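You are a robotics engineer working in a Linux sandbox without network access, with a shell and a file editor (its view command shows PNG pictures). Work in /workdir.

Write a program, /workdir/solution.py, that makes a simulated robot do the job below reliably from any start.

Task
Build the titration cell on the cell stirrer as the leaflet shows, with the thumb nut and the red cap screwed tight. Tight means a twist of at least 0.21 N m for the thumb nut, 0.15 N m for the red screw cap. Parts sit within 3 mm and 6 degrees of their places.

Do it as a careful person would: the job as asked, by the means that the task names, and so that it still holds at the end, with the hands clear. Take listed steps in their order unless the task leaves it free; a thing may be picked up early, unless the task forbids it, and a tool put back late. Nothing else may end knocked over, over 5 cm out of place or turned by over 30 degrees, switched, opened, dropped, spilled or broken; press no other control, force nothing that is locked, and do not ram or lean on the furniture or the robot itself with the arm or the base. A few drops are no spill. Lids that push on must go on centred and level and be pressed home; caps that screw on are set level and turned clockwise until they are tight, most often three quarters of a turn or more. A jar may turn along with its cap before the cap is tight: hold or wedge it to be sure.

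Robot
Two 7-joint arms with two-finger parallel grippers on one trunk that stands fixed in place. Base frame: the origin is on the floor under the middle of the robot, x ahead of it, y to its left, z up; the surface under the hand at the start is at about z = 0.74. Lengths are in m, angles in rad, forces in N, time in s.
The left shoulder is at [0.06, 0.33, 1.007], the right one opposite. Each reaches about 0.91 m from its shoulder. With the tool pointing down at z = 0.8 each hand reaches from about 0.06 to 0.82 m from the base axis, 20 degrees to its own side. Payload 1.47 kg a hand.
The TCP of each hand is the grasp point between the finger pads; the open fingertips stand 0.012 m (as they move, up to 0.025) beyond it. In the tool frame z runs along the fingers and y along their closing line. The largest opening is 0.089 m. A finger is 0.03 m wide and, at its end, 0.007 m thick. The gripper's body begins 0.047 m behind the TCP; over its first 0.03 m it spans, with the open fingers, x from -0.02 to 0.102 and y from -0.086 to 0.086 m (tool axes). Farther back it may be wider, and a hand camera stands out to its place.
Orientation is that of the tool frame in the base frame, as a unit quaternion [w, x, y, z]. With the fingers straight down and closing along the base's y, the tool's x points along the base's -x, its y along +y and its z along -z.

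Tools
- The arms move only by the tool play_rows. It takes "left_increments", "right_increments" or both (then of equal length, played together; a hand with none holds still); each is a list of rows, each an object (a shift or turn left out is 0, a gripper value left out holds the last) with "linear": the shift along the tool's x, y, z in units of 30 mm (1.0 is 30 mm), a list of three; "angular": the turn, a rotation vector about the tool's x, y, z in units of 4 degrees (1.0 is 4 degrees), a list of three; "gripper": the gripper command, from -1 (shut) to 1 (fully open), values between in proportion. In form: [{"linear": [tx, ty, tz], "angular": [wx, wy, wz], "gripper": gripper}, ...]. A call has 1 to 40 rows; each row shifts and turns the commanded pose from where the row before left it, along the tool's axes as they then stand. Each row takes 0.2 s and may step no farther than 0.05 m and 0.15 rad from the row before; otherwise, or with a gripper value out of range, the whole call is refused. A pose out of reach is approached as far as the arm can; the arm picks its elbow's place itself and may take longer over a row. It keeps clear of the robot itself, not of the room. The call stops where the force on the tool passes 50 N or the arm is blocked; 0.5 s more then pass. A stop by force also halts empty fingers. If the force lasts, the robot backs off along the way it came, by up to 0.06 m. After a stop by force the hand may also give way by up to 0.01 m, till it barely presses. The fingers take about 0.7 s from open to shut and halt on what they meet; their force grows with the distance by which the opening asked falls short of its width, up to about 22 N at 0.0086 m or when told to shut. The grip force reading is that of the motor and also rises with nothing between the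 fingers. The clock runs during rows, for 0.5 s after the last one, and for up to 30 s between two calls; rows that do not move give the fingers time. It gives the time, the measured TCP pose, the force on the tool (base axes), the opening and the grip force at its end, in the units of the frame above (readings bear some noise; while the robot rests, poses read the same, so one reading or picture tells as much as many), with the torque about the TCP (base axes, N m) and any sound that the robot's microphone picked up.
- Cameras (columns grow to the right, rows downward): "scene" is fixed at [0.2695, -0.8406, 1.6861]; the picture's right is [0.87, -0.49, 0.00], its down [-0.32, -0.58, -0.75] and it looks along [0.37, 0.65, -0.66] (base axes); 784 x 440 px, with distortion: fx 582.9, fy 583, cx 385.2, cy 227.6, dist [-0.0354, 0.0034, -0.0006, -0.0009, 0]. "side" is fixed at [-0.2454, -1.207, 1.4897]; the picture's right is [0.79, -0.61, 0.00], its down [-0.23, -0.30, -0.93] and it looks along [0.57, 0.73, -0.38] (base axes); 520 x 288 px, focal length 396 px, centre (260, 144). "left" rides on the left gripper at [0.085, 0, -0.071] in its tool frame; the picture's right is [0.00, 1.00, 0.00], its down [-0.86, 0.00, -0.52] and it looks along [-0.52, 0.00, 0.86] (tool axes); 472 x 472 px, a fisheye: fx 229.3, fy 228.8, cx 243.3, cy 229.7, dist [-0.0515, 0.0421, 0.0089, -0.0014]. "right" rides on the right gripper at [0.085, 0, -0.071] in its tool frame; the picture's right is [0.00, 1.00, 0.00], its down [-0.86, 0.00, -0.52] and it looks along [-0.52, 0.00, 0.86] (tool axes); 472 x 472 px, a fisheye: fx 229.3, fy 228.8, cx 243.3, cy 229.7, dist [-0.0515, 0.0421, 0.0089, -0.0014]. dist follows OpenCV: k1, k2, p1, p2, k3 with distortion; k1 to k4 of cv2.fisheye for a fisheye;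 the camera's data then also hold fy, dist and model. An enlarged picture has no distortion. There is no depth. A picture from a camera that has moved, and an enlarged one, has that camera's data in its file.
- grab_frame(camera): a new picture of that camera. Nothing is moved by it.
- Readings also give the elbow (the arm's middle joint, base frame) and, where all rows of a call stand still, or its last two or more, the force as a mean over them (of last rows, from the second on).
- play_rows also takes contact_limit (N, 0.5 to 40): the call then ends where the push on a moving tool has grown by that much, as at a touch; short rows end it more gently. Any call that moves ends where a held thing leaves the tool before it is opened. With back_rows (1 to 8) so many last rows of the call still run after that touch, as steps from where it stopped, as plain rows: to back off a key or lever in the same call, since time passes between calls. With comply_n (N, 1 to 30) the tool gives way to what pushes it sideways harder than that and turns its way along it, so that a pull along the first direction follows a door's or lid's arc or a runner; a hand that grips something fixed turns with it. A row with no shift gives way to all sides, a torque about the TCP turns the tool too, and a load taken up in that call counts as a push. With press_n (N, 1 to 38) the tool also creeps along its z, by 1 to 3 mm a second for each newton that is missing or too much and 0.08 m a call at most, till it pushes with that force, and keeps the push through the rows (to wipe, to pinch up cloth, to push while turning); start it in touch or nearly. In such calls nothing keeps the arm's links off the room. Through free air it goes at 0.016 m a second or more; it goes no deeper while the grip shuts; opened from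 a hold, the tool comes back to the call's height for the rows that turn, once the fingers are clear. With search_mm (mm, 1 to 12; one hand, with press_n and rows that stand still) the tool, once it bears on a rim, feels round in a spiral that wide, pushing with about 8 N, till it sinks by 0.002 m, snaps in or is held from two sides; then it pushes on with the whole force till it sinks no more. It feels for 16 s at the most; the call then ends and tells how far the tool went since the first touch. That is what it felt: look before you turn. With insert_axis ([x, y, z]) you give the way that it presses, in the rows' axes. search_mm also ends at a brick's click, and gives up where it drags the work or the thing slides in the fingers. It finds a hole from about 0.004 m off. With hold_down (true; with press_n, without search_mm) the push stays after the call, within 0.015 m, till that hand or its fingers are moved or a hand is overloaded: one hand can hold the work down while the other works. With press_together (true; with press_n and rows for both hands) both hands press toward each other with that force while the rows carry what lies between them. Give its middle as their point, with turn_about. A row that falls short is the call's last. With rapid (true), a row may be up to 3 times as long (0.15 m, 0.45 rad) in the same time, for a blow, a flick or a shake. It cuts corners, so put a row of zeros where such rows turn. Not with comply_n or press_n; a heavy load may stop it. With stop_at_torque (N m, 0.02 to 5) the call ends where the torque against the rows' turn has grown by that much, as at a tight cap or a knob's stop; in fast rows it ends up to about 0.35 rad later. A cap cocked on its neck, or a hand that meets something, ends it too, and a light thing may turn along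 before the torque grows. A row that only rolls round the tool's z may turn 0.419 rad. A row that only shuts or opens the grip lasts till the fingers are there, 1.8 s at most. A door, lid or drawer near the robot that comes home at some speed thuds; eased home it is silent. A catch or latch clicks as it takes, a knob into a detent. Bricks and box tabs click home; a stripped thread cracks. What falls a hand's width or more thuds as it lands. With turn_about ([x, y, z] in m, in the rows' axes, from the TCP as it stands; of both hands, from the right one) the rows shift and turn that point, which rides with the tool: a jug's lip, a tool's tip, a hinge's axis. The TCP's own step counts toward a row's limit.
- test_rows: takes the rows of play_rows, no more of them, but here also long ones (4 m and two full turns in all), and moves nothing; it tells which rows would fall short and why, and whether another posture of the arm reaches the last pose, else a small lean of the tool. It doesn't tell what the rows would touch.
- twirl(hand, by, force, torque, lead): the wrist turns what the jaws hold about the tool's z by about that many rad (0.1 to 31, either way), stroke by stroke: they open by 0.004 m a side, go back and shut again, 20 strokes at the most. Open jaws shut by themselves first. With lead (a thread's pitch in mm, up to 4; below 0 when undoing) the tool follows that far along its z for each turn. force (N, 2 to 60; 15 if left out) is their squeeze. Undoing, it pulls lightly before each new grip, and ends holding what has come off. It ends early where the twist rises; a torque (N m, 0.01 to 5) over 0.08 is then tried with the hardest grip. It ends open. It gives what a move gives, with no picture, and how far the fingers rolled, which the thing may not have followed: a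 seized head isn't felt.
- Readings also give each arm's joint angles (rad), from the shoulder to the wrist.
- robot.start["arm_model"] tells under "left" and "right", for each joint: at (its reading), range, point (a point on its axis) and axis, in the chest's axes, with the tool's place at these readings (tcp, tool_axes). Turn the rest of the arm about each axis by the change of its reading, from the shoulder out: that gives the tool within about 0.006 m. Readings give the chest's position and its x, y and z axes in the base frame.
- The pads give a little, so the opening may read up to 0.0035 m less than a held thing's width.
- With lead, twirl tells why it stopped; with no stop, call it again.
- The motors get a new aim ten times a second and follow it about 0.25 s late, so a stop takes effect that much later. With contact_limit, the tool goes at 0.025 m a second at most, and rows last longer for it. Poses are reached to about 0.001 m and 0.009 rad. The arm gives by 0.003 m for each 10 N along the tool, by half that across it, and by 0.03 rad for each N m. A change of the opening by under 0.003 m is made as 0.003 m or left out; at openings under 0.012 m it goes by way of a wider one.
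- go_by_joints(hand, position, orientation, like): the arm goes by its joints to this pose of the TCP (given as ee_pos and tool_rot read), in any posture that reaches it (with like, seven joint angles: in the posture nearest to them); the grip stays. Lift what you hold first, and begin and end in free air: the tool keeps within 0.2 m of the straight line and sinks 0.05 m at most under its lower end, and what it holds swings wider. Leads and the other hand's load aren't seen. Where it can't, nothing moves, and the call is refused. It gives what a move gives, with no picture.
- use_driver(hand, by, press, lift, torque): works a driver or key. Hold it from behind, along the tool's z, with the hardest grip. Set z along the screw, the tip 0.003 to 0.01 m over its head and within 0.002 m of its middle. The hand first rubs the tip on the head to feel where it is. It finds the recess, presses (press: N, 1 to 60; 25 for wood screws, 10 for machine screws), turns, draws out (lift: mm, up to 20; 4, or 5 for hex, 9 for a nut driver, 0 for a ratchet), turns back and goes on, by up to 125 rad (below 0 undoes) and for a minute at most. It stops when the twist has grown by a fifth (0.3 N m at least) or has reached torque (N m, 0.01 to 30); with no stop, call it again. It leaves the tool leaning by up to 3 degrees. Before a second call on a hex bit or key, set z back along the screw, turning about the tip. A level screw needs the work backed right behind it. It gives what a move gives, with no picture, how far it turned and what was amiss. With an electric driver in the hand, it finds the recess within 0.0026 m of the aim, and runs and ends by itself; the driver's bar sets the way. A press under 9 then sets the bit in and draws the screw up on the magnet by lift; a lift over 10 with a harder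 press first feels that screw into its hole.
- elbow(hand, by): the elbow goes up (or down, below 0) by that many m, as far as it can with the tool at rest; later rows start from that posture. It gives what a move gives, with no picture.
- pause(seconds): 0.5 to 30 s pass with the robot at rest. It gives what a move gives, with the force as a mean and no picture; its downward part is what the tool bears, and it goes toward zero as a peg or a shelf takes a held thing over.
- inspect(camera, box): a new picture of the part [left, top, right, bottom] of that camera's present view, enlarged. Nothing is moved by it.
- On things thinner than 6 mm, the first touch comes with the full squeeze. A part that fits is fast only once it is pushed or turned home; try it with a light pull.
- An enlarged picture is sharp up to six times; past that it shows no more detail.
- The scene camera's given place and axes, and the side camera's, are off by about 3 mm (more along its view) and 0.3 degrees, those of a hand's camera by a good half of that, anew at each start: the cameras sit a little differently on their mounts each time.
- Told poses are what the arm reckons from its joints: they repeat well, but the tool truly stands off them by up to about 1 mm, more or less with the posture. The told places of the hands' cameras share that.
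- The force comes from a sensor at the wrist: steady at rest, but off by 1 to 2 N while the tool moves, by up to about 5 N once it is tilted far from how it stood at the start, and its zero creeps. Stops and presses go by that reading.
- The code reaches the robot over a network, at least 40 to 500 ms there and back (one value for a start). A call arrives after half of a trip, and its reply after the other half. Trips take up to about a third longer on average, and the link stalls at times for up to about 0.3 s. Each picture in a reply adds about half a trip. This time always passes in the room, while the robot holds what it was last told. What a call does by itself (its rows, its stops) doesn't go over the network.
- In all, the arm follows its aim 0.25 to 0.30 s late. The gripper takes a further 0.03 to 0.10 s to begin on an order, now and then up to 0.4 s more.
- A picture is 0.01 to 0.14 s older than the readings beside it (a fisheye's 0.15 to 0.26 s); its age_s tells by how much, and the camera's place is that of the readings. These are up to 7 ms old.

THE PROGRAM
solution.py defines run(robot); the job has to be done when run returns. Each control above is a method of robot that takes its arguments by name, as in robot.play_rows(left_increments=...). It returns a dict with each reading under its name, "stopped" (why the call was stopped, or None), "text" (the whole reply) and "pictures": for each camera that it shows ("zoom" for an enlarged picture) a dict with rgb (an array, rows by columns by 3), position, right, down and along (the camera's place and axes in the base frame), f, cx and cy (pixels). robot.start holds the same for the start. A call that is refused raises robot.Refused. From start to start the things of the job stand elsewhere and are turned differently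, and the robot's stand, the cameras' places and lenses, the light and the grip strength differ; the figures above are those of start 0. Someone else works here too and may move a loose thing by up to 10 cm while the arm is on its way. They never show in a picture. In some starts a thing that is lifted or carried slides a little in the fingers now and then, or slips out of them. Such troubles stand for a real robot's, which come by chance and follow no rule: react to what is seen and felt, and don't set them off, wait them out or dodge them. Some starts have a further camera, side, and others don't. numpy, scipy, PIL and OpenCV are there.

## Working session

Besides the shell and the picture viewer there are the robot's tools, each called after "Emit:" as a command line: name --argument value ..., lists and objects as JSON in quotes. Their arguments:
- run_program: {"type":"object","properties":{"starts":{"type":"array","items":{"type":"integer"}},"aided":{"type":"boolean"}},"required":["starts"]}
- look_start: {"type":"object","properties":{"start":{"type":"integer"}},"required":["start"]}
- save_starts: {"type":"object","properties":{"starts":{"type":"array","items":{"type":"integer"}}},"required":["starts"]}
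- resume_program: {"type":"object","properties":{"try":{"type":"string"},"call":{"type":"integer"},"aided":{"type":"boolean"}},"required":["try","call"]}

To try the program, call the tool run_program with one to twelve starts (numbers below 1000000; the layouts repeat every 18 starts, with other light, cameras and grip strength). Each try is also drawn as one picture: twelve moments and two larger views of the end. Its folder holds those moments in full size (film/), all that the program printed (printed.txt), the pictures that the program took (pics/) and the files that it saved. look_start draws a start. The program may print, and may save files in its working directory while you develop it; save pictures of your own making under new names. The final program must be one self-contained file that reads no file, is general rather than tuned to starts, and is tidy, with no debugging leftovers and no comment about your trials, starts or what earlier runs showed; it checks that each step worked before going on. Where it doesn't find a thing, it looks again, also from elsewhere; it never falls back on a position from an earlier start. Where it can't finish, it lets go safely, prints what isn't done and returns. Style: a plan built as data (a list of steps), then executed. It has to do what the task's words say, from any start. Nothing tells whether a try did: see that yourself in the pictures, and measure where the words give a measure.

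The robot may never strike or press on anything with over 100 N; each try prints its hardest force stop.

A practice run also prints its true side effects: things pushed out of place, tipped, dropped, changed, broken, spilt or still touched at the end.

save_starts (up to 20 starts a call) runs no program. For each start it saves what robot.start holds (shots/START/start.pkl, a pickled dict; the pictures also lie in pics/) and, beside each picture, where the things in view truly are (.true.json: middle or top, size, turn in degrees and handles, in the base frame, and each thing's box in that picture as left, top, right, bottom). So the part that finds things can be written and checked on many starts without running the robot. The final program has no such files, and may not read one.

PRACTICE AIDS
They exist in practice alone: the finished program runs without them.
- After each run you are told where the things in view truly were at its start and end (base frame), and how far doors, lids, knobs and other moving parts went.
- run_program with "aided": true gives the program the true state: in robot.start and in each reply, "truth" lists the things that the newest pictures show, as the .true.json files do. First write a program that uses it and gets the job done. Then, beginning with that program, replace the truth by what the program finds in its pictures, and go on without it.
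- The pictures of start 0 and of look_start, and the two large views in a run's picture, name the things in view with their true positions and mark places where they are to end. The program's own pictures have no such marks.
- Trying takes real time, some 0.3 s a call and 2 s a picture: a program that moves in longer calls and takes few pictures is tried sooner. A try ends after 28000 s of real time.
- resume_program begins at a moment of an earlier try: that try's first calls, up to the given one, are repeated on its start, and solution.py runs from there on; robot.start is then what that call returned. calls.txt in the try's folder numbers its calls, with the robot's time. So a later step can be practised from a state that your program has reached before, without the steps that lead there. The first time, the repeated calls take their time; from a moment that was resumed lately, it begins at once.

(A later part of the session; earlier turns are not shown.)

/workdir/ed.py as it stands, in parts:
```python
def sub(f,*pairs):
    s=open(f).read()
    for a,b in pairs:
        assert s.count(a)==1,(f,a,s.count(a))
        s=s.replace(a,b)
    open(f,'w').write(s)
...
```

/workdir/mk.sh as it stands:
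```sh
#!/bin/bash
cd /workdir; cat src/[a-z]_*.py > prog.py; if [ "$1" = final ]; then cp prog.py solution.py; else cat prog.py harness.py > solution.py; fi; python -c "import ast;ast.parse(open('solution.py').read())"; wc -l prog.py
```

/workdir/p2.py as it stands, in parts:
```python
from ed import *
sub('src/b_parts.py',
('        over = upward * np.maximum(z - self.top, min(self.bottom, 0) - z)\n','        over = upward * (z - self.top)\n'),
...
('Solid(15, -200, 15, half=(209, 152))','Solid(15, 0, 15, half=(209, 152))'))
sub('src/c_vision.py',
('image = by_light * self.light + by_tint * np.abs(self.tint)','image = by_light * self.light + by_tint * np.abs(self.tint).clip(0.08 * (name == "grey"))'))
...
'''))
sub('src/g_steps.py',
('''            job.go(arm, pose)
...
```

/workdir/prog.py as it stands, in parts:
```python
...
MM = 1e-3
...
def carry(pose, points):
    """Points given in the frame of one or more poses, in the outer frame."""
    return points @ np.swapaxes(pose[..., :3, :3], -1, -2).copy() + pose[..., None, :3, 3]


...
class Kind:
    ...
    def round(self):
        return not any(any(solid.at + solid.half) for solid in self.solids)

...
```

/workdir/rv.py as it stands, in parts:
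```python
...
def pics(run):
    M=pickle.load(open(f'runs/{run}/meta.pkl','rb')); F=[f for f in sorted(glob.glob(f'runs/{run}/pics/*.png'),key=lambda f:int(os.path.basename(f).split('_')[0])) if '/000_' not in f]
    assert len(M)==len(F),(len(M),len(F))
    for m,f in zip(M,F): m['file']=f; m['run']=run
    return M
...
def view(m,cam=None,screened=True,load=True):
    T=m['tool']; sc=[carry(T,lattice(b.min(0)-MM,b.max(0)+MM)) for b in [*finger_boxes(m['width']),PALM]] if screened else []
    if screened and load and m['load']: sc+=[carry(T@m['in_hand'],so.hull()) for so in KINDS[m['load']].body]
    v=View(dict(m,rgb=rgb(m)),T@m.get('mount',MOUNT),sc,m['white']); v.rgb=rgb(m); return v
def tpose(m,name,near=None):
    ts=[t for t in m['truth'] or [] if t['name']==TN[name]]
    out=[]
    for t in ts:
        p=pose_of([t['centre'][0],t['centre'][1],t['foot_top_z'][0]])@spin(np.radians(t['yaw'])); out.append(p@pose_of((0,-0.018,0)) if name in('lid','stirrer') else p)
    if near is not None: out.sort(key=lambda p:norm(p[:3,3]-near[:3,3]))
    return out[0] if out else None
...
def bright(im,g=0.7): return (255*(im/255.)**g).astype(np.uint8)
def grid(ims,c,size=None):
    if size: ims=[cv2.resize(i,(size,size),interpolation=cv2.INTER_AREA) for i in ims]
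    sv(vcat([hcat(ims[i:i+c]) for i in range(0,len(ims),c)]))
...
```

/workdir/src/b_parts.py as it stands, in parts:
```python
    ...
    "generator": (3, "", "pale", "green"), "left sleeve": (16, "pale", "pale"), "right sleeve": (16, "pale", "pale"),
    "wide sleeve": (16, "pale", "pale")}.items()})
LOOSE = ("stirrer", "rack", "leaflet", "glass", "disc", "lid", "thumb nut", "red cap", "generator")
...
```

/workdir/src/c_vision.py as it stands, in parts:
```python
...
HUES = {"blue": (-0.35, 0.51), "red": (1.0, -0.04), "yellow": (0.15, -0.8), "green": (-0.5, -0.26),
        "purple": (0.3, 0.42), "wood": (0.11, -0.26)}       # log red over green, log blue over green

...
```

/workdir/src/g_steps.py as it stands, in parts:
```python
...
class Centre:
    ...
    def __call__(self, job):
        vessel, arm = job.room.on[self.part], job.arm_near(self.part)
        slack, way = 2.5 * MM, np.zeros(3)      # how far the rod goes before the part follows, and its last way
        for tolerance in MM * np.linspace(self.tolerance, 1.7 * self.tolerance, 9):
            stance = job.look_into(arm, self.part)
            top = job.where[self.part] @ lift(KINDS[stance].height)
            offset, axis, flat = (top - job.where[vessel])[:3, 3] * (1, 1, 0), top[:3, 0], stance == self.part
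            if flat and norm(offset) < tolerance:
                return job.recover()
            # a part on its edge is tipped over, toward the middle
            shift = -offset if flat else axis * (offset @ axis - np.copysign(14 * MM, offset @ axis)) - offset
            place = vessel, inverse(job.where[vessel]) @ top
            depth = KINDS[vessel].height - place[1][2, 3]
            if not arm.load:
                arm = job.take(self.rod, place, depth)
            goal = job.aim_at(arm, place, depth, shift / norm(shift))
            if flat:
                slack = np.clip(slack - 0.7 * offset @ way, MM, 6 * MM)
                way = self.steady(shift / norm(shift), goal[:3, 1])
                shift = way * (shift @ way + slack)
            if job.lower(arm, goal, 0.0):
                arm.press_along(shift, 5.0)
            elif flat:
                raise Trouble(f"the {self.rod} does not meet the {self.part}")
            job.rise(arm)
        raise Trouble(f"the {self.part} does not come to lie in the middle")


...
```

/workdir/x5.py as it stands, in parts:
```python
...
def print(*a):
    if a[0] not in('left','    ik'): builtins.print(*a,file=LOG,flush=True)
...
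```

```bash
cd /workdir; grep -E "^[>!=]|press|searc" runs/042_start69/log.txt | cut -c1-175
```

```text
== centre the disc call 0
> 3 measure glass score 0.69/0.71 moved [0.4, 0.2] head -10 err [0.6, 0.4, -0.0] tilt 0 
> 5 offset toppled disc [-8.0, -4.8] fit 0.71 err [-2.4, 0.6, 3.0] tilt 90
> plan gas tube right cost 2.4 lean 40 head 90 p[-0.0, -9.2, 101.4] cpu 0.6
> 13 measure gas tube score 0.96/0.96 moved [-0.1, -1.3] head 90 err [0.2, -0.1, 0.0] tilt 0 
> seating lean 40 head 69 p[705.4, 150.0, 906.2] cost 3.2
> 22 measure glass score 0.73/0.77 moved [-0.1, 0.3] head 70 err [0.5, 0.7, -0.0] tilt 0 | hold err [-0.3, -0.6, 0.0] tilt 0
> 28 lower short 0.3 True
  29 t241 r play23 {'press': 5.0} p[720.6, 153.2, 886.8] d[15.3, 2.6, -20.5] F[-0.9, -0.1, 3.1] T[-0.05, 0.03, -0.02] w14.7/28 j3 0.00  
> 35 measure glass score 0.57/0.66 moved [0.3, -1.4] head 60 err [-0.2, -0.7, -0.0] tilt 0 | hold err [-0.1, -1.5, 0.0] tilt 1
> 38 offset toppled disc [-1.1, -10.3] fit 0.42 err [0.7, -1.0, 3.0] tilt 90
> seating lean 40 head 53 p[710.1, 144.6, 906.2] cost 0.8
> 41 measure glass score 0.73/0.76 moved [0.0, -0.2] head 53 err [-0.2, -0.9, -0.0] tilt 0 | hold err [-0.4, -1.2, -0.0] tilt 1
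> 47 lower short -0.3 True
  48 t270 r play25 {'press': 5.0} p[700.2, 156.5, 905.8] d[-10.3, 12.9, -0.9] F[0.5, -0.5, 5.1] T[-0.05, -0.11, -0.02] w14.7/28 j3 0.05  
> 53 measure glass score 0.74/0.77 moved [-0.0, 0.6] head 53 err [-0.2, -0.4, -0.0] tilt 0 | hold err [0.0, -1.3, 0.3] tilt 2
> 55 offset toppled disc [-8.2, -3.7] fit 0.34 err [3.6, -6.1, 2.0] tilt 90
> seating lean 40 head 62 p[704.4, 150.8, 906.2] cost 1.6
> 59 measure glass score 0.72/0.75 moved [0.0, -0.1] head 62 err [-0.2, -0.5, -0.0] tilt 0 | hold err [-0.4, -1.6, -0.3] tilt 1
> 64 lower short -0.3 True
  65 t296 r play24 {'press': 5.0} p[719.8, 149.0, 886.5] d[15.1, -1.0, -19.4] F[-1.7, 1.4, 4.4] T[-0.02, 0.06, -0.03] w14.3/28 j3 0.07  
> 71 measure glass score 0.68/0.71 moved [-0.7, 0.7] head 62 err [0.2, -0.8, -0.0] tilt 0 | hold err [-0.7, -0.2, -0.2] tilt 1
> 74 offset disc [-9.4, 4.5] fit 0.82 err [-0.2, -0.3, -0.0] tilt 180
> seating lean 40 head 20 p[698.2, 164.6, 898.0] cost 5.6
> 77 measure glass score 0.80/0.82 moved [-0.1, 0.3] head 20 err [0.0, -0.5, -0.0] tilt 0 | hold err [-1.3, -0.5, -0.2] tilt 0
> 83 lower short -0.4 True
  84 t327 r play20 {'press': 5.0} p[707.6, 159.2, 897.3] d[9.9, -6.3, -0.9] F[-1.1, 0.2, 5.4] T[-0.11, 0.06, -0.06] w14.3/28 j3 -0.03  
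> 90 measure glass score 0.74/0.77 moved [0.1, -0.4] head 20 err [0.1, -0.9, -0.0] tilt 0 | hold err [0.3, 0.1, 0.2] tilt 1
> 92 offset disc [-4.7, 1.4] fit 0.80 err [-0.6, -0.6, -0.0] tilt 180
> seating lean 40 head 60 p[706.8, 156.5, 898.0] cost 1.6
> 96 measure glass score 0.74/0.78 moved [0.6, 0.5] head 60 err [0.8, -0.4, -0.0] tilt 0 | hold err [0.7, -0.3, 0.1] tilt 1
> 101 lower short -0.4 True
  102 t355 r play18 {'press': 5.0} p[717.7, 154.4, 897.3] d[9.4, -2.7, -0.5] F[-0.9, 0.3, 4.9] T[-0.01, 0.08, 0.0] w14.3/28 j3 0.02  
> 108 measure glass score 0.63/0.69 moved [-0.0, 0.1] head 60 err [-0.3, -0.3, -0.0] tilt 0 | hold err [0.2, 0.0, -0.0] tilt 1
> 110 offset disc [1.7, -1.3] fit 0.83 err [0.4, 0.4, -0.0] tilt 180
> seating lean 40 head 90 p[708.3, -260.3, 845.0] cost 0.5
> 114 measure rack score 0.61/0.81 moved [-0.2, 0.1] head 90 err [0.7, -0.1, 0.0] tilt 0 yaw -0.4 | hold err [0.6, -0.3, -0.0] tilt 1
> 118 lower short 0.0 True
> 120 RECOVERED
```

```bash
cd /workdir; cat > t1.py <<'E'
from rv import *
ims=[]
for run in ('040_start54','040_start55','040_start57','040_start62','040_start63','040_start71'):
    M=[m for m in pics(run) if m.get('step')=='fit the drying tube' and 'measure' in m['why']]
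    m=M[-1]; v=view(m); t=tpose(m,'drying tube')
    P=carry(t,np.array([[0,0,z*MM] for z in (22,28,34)])); u=carry(v.lens,P); u=(u[:,:2]/u[:,2:]).astype(int).clip(0,471)
    print(run,[np.round(v.tint[y,x],2) for x,y in u]); im=bright(v.rgb); [cv2.circle(im,tuple(a),3,(0,0,255)) for a in u]; ims.append(im)
grid(ims,6,240)
E
python t1.py; cat tq.py | head -40; cat x11.py
```

```text
040_start54 [np.complex64(0.11-0.11j), np.complex64(0.02-0.05j), np.complex64(0.01-0.04j)]
040_start55 [np.complex64(0.17-0.15j), np.complex64(0.02-0.05j), np.complex64(0.02-0.05j)]
040_start57 [np.complex64(0.11-0.07j), np.complex64(-0.04j), np.complex64(-0.05j)]
040_start62 [np.complex64(0.23-0.2j), np.complex64(0.17-0.17j), np.complex64(0.03-0.06j)]
040_start63 [np.complex64(0.16-0.09j), np.complex64(-0.01j), np.complex64(0.01-0.02j)]
040_start71 [np.complex64(0.1-0.06j), np.complex64(0.15-0.15j), np.complex64(0.2-0.24j)]
"offline: can toppled parts be stood up?"
src=open('tp.py').read().split("if __name__")[0]; exec(src)
_pr=Room.plan_righting
rng=np.random.default_rng(int(sys.argv[2]) if len(sys.argv)>2 else 0)
for s in map(int,sys.argv[1].split(',')):
    job=Job(Fake(s)); room=job.room; out=[]
    for arm in job.arms: setp(arm,arm.home); arm.aim=arm.home
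    world(job,s); room.on.update(dict.fromkeys(RACKED,'rack')); W0=dict(job.where); O0=dict(room.on)
    for name in ['gas tube','black electrode','generator','thumb nut']*2:
        job.where.clear(); job.where.update(W0); room.on.clear(); room.on.update(O0)
        for st in PLAN:
            if isinstance(st,Fit):
                if st.part==name: break
                room.put(st.part,st.place)
        a=job.where[name]; sup=room.remove(name); origin=(sup,inverse(room.frame(sup))@a); T='toppled '+name
        for _ in range(200):
            p=a[:2,3]+rng.random()*(job.where['stirrer']-a)[:2,3]+rng.normal(0,0.04,2)
            pose=pose_of((*p,TABLE))@spin(rng.uniform(0,6.3)); pts=carry(pose,KINDS[T].points)
            if min(KINDS[n].gap(w,pts).min() for n,w in job.where.items())>0.003: break
        job.where[T]=pose; r=[]
        try:
            lay=room.plan_layover(T,room.pose_at(origin),depth_in(origin))
            if lay is not None:
                arm,g=_pt(room,T,lay,0.0); r.append(f"L{arm.side[0]}{d(g)}:{C[0]:.0f}"); job.where[T]=lay
            arm,g=room.plan_righting(T,room.pose_at(origin),depth_in(origin)); r.append(f"{arm.side[0]}{d(g)}:{C[0]:.0f}")
        except Trouble as e: r.append('XX '+str(e)[9:14])
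        out.append(name[:3]+' '+','.join(r))
    print(s,' | '.join(out),flush=True)

def _exp(robot):
    job=Job(robot); room=job.room; rng=np.random.default_rng(int(robot.start['right_ee_pos'][0]*1e5))
    for st in PLAN[:3]: attempt(job,st)
    for name in ['gas tube','generator','black electrode','thumb nut','left sleeve']:
      try:
        _S['step']='drop '+name; _log('== drop',name,_S['n'])
        arm=job.take(name,(None,lift(0.1)@job.where[name]),0.0)
        S=lattice((0.42,-0.2),(0.66,0.25),0.02)
        d=np.min([norm(S-p[:2,3],axis=1)-KINDS[n].extent for n,p in job.where.items() if n!='leaflet'],0)
        spot=S[np.argmax(d.clip(max=0.07)+rng.random(len(S))*0.01-0.05*norm(S-arm.pose[:2,3],axis=1))]
        h=rng.uniform(0.10,0.16); heading=np.arctan2(*(spot-arm.kinematics.points[0,:2])[::-1])
        tool=attitude(heading,np.arcsin(arm.aim[2,0])); foot=(tool@arm.load.in_hand)[:3,3]
        v=spin(rng.uniform(0,6.3))[:3,0]*rng.uniform(0.015,0.028)
        job.go(arm,pose_of(np.r_[spot,TABLE+h]-foot-2.5*v)@tool)
        load,arm.load=arm.load,None
        row={'linear':(v@arm.aim[:3,:3]/0.03).tolist()}
        arm.play([row,dict(row,gripper=0.2),row,row]); arm.aim=arm.pose; arm.open_to(0.0); arm.load=load
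        for k in range(3):
            try:
                job.recover()
                if name in job.lost: job.retrieve(name)
                break
            except Trouble as e: _log('!! TROUBLE',e)
        job.recover(); job.make_way_for(arm)
        if name in job.where: job.overlook(arm,job.where[name][:2,3]); _log('> END',name,room.on.get(name),_vs(name,job.where[name]))
        else: _log('> END',name,'lost')
      except Trouble as e: _log('> skip',name,e); job.recover()
    for arm in job.arms: job.park(arm)
_run=_exp
```

View /workdir/v/a.png

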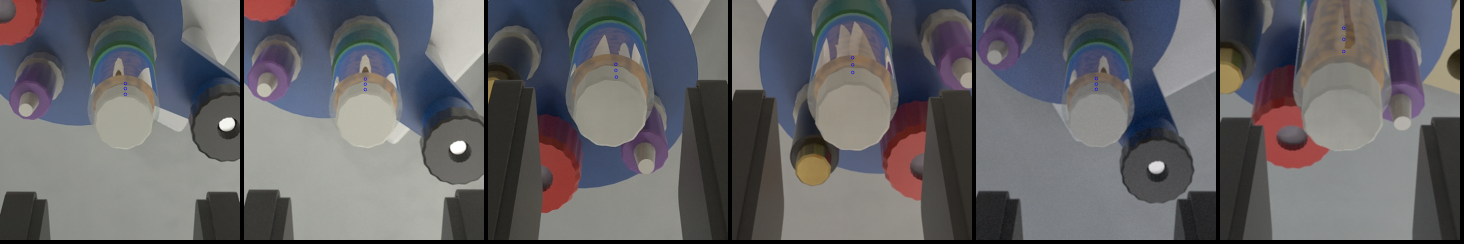

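```bash
cd /workdir; cat > e1.py <<'E'
from ed import *
sub('src/b_parts.py',
("""    "wide sleeve": (16, "pale", "pale")}.items()})""","""    "wide sleeve": (16, "pale", "pale"), "drying tube": (0, "", "orange", "pale")}.items()})"""))
sub('src/c_vision.py',
(""""purple": (0.3, 0.42), "wood": (0.11, -0.26)}       # log""",""""purple": (0.3, 0.42), "orange": (0.2, -0.2), "wood": (0.11, -0.26)}    # log"""))
sub('src/g_steps.py',("np.linspace(self.tolerance, 1.7 * self.tolerance, 9)","np.linspace(self.tolerance, 1.6 * self.tolerance, 12)"))
E
python e1.py; ./mk.sh; sed "s/\['gas tube','generator','black electrode','thumb nut','left sleeve'\]/['drying tube','left sleeve','wide sleeve']/" x11.py >> solution.py
```

```text
1508 prog.py
```

Emit:
run_program --starts '[2,4,7,13]' --aided true

```text
start 2: the program ran to its end; ended at 302 s after 171 calls; force stops 0; side effects: none; picture: runs/043_start2/film.png
truly, at the start (base frame, m): cell stirrer middle [0.597, 0.02, 0.831], turned -106.0 degrees; glass cell body middle [0.441, 0.115, 0.79], turned 175.0 degrees; stirring disc middle [0.523, -0.131, 0.745], turned -29.0 degrees; cell lid middle [0.661, 0.195, 0.76], turned -76.0 degrees; rubber septum middle [0.638, -0.289, 0.774], turned -77.0 degrees; wide joint sleeve middle [0.61, -0.172, 0.772], turned -77.0 degrees; narrow joint sleeve middle [0.619, -0.211, 0.772], turned -77.0 degrees; narrow joint sleeve middle [0.629, -0.25, 0.772], turned -77.0 degrees; generator electrode middle [0.678, -0.12, 0.785], turned 57.0 degrees; orange drying tube middle [0.67, -0.199, 0.793], turned -77.0 degrees; black indicator electrode middle [0.679, -0.238, 0.796], turned -77.0 degrees; gas inlet tube middle [0.688, -0.277, 0.794], turned -77.0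 degrees; thumb nut middle [0.547, -0.188, 0.748], turned -61.0 degrees; red screw cap middle [0.382, -0.087, 0.751], turned -180.0 degrees; electrode holder middle [0.649, -0.225, 0.757], turned -77.0 degrees; turntable knob middle [0.5, -0.495, 0.748], turned 90.0 degrees
truly, at the end (base frame, m): cell stirrer middle [0.597, 0.02, 0.831], turned -106.0 degrees; glass cell body middle [0.441, 0.115, 0.79], turned 175.0 degrees; stirring disc middle [0.523, -0.131, 0.745], turned -29.0 degrees; cell lid middle [0.661, 0.195, 0.76], turned -76.0 degrees; rubber septum middle [0.638, -0.29, 0.774], turned -76.0 degrees; wide joint sleeve middle [0.61, -0.173, 0.772], turned -77.0 degrees; narrow joint sleeve middle [0.485, -0.082, 0.75], turned -9.0 degrees; narrow joint sleeve middle [0.629, -0.251, 0.772], turned -76.0 degrees; generator electrode middle [0.678, -0.12, 0.785], turned 57.0 degrees; orange drying tube middle [0.458, -0.195, 0.771], turned -152.0 degrees; black indicator electrode middle [0.679, -0.239, 0.796], turned -76.0 degrees; gas inlet tube middle [0.689, -0.277, 0.794], turned -76.0 degrees; thumb nut middle [0.547, -0.188, 0.748], turned -61.0 degrees; red screw cap middle [0.382, -0.087, 0.751], turned -180.0 degrees

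start 4: the program ran to its end; ended at 386 s after 218 calls; force stops 0; side effects: none; picture: runs/043_start4/film.png
truly, at the start (base frame, m): cell stirrer middle [0.386, -0.149, 0.831], turned 114.0 degrees; glass cell body middle [0.383, 0.099, 0.79], turned 38.0 degrees; stirring disc middle [0.608, 0.143, 0.745], turned 132.0 degrees; cell lid middle [0.469, 0.301, 0.76], turned -99.0 degrees; rubber septum middle [0.565, -0.304, 0.774], turned -99.0 degrees; wide joint sleeve middle [0.582, -0.185, 0.772], turned -99.0 degrees; narrow joint sleeve middle [0.576, -0.225, 0.772], turned -99.0 degrees; narrow joint sleeve middle [0.571, -0.265, 0.772], turned -99.0 degrees; generator electrode middle [0.678, -0.075, 0.785], turned 149.0 degrees; orange drying tube middle [0.628, -0.233, 0.793], turned -99.0 degrees; black indicator electrode middle [0.622, -0.272, 0.796], turned -99.0 degrees; gas inlet tube middle [0.616, -0.312, 0.794], turned -99.0 degrees; thumb nut middle [0.407, -0.036, 0.748], turned 164.0 degrees; red screw cap middle [0.605, 0.025, 0.751], turned -106.0 degrees; electrode holder middle [0.599, -0.249, 0.757], turned -99.0 degrees; turntable knob middle [0.5, -0.495, 0.748], turned 90.0 degrees
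truly, at the end (base frame, m): cell stirrer middle [0.386, -0.149, 0.831], turned 114.0 degrees; glass cell body middle [0.383, 0.099, 0.79], turned 38.0 degrees; stirring disc middle [0.608, 0.143, 0.745], turned 132.0 degrees; cell lid middle [0.469, 0.301, 0.76], turned -99.0 degrees; rubber septum middle [0.565, -0.304, 0.774], turned -99.0 degrees; wide joint sleeve middle [0.49, -0.003, 0.75], turned -76.0 degrees; narrow joint sleeve middle [0.591, -0.049, 0.75], turned -157.0 degrees; narrow joint sleeve middle [0.571, -0.265, 0.772], turned -99.0 degrees; generator electrode middle [0.678, -0.075, 0.785], turned 149.0 degrees; orange drying tube middle [0.628, -0.233, 0.793], turned -61.0 degrees; black indicator electrode middle [0.622, -0.273, 0.796], turned -99.0 degrees; gas inlet tube middle [0.616, -0.312, 0.794], turned -99.0 degrees; thumb nut middle [0.407, -0.036, 0.748], turned 164.0 degrees; red screw cap middle [0.605, 0.025, 0.751], turned -106.0 degrees

start 7: the program ran to its end; ended at 500 s after 273 calls; force stops 0; side effects: none; picture: runs/043_start7/film.png
truly, at the start (base frame, m): cell stirrer middle [0.609, -0.068, 0.831], turned -92.0 degrees; glass cell body middle [0.418, 0.094, 0.79], turned -56.0 degrees; stirring disc middle [0.639, 0.152, 0.745], turned -39.0 degrees; cell lid middle [0.75, 0.244, 0.76], turned -75.0 degrees; rubber septum middle [0.668, -0.28, 0.774], turned -114.0 degrees; wide joint sleeve middle [0.716, -0.17, 0.772], turned -114.0 degrees; narrow joint sleeve middle [0.7, -0.206, 0.772], turned -114.0 degrees; narrow joint sleeve middle [0.684, -0.243, 0.772], turned -114.0 degrees; generator electrode middle [0.588, -0.235, 0.785], turned -61.0 degrees; orange drying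 tube middle [0.748, -0.228, 0.793], turned -114.0 degrees; black indicator electrode middle [0.731, -0.264, 0.796], turned -114.0 degrees; gas inlet tube middle [0.715, -0.301, 0.794], turned -114.0 degrees; thumb nut middle [0.693, 0.059, 0.748], turned 168.0 degrees; red screw cap middle [0.476, -0.07, 0.751], turned 26.0 degrees; brass spacer middle [0.54, -0.605, 0.748], turned 90.0 degrees; brass spacer middle [0.54, -0.655, 0.748], turned 90.0 degrees
truly, at the end (base frame, m): cell stirrer middle [0.609, -0.068, 0.831], turned -92.0 degrees; glass cell body middle [0.418, 0.094, 0.79], turned -56.0 degrees; stirring disc middle [0.639, 0.152, 0.745], turned -39.0 degrees; cell lid middle [0.75, 0.244, 0.76], turned -75.0 degrees; rubber septum middle [0.668, -0.282, 0.774], turned -114.0 degrees; wide joint sleeve middle [0.716, -0.172, 0.772], turned -98.0 degrees; narrow joint sleeve middle [0.456, -0.208, 0.75], turned -149.0 degrees; narrow joint sleeve middle [0.685, -0.245, 0.772], turned -114.0 degrees; generator electrode middle [0.588, -0.235, 0.785], turned -61.0 degrees; orange drying tube middle [0.4, -0.181, 0.771], turned -81.0 degrees; black indicator electrode middle [0.732, -0.266, 0.796], turned -114.0 degrees; gas inlet tube middle [0.716, -0.303, 0.794], turned -114.0 degrees; thumb nut middle [0.693, 0.059, 0.748], turned 168.0 degrees; red screw cap middle [0.476, -0.07, 0.751], turned 26.0 degrees

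start 13: the program ran to its end; ended at 327 s after 171 calls; force stops 0; side effects: none; picture: runs/043_start13/film.png
truly, at the start (base frame, m): cell stirrer middle [0.502, -0.011, 0.831], turned -95.0 degrees; glass cell body middle [0.563, 0.33, 0.79], turned 27.0 degrees; stirring disc middle [0.463, 0.118, 0.745], turned -43.0 degrees; cell lid middle [0.782, 0.247, 0.76], turned -87.0 degrees; rubber septum middle [0.55, -0.292, 0.774], turned -100.0 degrees; wide joint sleeve middle [0.571, -0.174, 0.772], turned -100.0 degrees; narrow joint sleeve middle [0.564, -0.213, 0.772], turned -100.0 degrees; narrow joint sleeve middle [0.557, -0.253, 0.772], turned -100.0 degrees; generator electrode middle [0.572, -0.108, 0.785], turned 62.0 degrees; orange drying tube middle [0.615, -0.222, 0.793], turned -100.0 degrees; black indicator electrode middle [0.608, -0.261, 0.796], turned -100.0 degrees; gas inlet tube middle [0.602, -0.301, 0.794], turned -100.0 degrees; thumb nut middle [0.632, 0.233, 0.748], turned -134.0 degrees; red screw cap middle [0.585, 0.144, 0.751], turned -107.0 degrees; electrode holder middle [0.586, -0.237, 0.757], turned -100.0 degrees; cell leaflet middle [0.815, -0.074, 0.873], turned -95.0 degrees
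truly, at the end (base frame, m): cell stirrer middle [0.502, -0.011, 0.831], turned -95.0 degrees; glass cell body middle [0.563, 0.33, 0.79], turned 27.0 degrees; stirring disc middle [0.463, 0.118, 0.745], turned -43.0 degrees; cell lid middle [0.782, 0.247, 0.76], turned -87.0 degrees; rubber septum middle [0.55, -0.292, 0.774], turned -100.0 degrees; wide joint sleeve middle [0.571, -0.173, 0.772], turned -99.0 degrees; narrow joint sleeve middle [0.4, -0.19, 0.75], turned -159.0 degrees; narrow joint sleeve middle [0.557, -0.252, 0.772], turned -100.0 degrees; generator electrode middle [0.572, -0.108, 0.785], turned 62.0 degrees; orange drying tube middle [0.662, -0.043, 0.771], turned -156.0 degrees; black indicator electrode middle [0.608, -0.261, 0.796], turned -100.0 degrees; gas inlet tube middle [0.602, -0.301, 0.794], turned -100.0 degrees; thumb nut middle [0.632, 0.233, 0.748], turned -134.0 degrees; red screw cap middle [0.585, 0.144, 0.751], turned -107.0 degrees
```

```bash
cd /workdir; for s in 2 4 7 13; do echo "# $s"; awk '/== drop/{f=1} f' runs/043_start$s/log.txt | grep -E "^==|FALLEN|LOST|END|TROUBLE|plan topp|measure topp|lower|skip|RETR" | sed -E "s/LOST (.*) \[[^]]*\] \[.*'tilt': ([0-9]+).*/LOST \1 tilt \2/; s/ cpu.*//" | cut -c1-130; done
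```

```text
# 2
== drop drying tube 59
!! LOST drying tube tilt 0
> 100 FALLEN 0.99 drying tube [458.0, -195.0, 740.0]
> 100 RETRIEVED drying tube
> END drying tube None err [0.0, 0.0, 0.0] tilt 0
== drop left sleeve 103
!! LOST left sleeve tilt 0
> 144 FALLEN 1.13 left sleeve [485.3, -81.9, 740.0]
> 144 RETRIEVED left sleeve
> END left sleeve None err [0.3, 0.1, 0.0] tilt 0
== drop wide sleeve 147
> skip wide sleeve the right arm does not reach its goal
> 168 lower short -0.3 True
# 4
== drop drying tube 59
!! LOST drying tube tilt 90
> 100 FALLEN 0.67 toppled drying tube [528.0, -25.4, 740.0]
> plan toppled drying tube left cost 2.4 lean -25 head 0 p[6.8, 0.0, 30.9]
> 108 measure toppled drying tube score 0.47/0.59 moved [-0.9, 1.8] head -165 cen [-2.0, 1.7, 0.0] tilt 90/90 
> 121 lower short 0.8 True
> 123 RETRIEVED drying tube
> END drying tube rack err [-0.1, 1.1, 0.0] tilt 0
== drop left sleeve 129
!! LOST left sleeve tilt 0
> 170 FALLEN 1.16 left sleeve [590.6, -47.8, 740.0]
> 170 RETRIEVED left sleeve
> END left sleeve None err [-0.4, 1.2, 0.0] tilt 0
== drop wide sleeve 173
!! LOST wide sleeve tilt 0
> 214 FALLEN 1.04 wide sleeve [488.8, -3.1, 740.0]
> 214 RETRIEVED wide sleeve
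> END wide sleeve None err [-1.2, -0.1, 0.0] tilt 0
# 7
== drop drying tube 61
!! LOST drying tube tilt 90
> 102 FALLEN 0.63 toppled drying tube [395.6, -184.6, 740.0]
> plan toppled drying tube left cost 5.5 lean -25 head 0 p[6.8, 0.0, 30.9]
> 110 measure toppled drying tube score 0.43/0.62 moved [1.3, 3.0] head 160 cen [-0.1, 2.1, -0.0] tilt 90/90 
> 121 lower short 0.6 True
!! TROUBLE the drying tube cannot be put back
> 147 FALLEN 0.88 drying tube [399.8, -180.2, 740.0]
> 147 RETRIEVED drying tube
> END drying tube None err [-0.2, 0.8, 0.0] tilt 0
== drop left sleeve 150
!! LOST left sleeve tilt 0
> 191 FALLEN 0.85 left sleeve [456.0, -209.0, 740.0]
> 191 RETRIEVED left sleeve
> END left sleeve None err [-0.0, -1.0, 0.0] tilt 0
== drop wide sleeve 194
!! LOST wide sleeve tilt 74
> 236 FALLEN 0.65 toppled wide sleeve [540.8, 135.7, 740.0]
> plan toppled wide sleeve left cost 4.6 lean -5 head 0 p[18.8, 0.0, 27.7]
> 244 measure toppled wide sleeve score 0.25/0.30 moved [-1.8, -3.6] head 9 cen [-1.7, -3.7, 1.1] tilt 74/74 
> 247 measure toppled wide sleeve score 0.40/0.42 moved [-2.9, -1.1] head 9 cen [-3.0, -0.1, 1.1] tilt 74/74 
> 262 lower short -2.3 True
> 264 RETRIEVED wide sleeve
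> END wide sleeve rack err [0.2, 1.1, 0.0] tilt 0
# 13
== drop drying tube 61
!! LOST drying tube tilt 0
> 102 FALLEN 1.12 drying tube [663.2, -43.3, 740.0]
> 102 RETRIEVED drying tube
> END drying tube None err [1.2, -0.3, 0.0] tilt 0
== drop left sleeve 105
!! LOST left sleeve tilt 0
> 146 FALLEN 0.95 left sleeve [399.7, -189.9, 740.0]
> 146 RETRIEVED left sleeve
> END left sleeve None err [-0.3, 0.1, 0.0] tilt 0
== drop wide sleeve 149
> skip wide sleeve the right arm does not reach its goal
> 168 lower short 0.0 True
```

```bash
cd /workdir; ./mk.sh
```

```text
1508 prog.py
```

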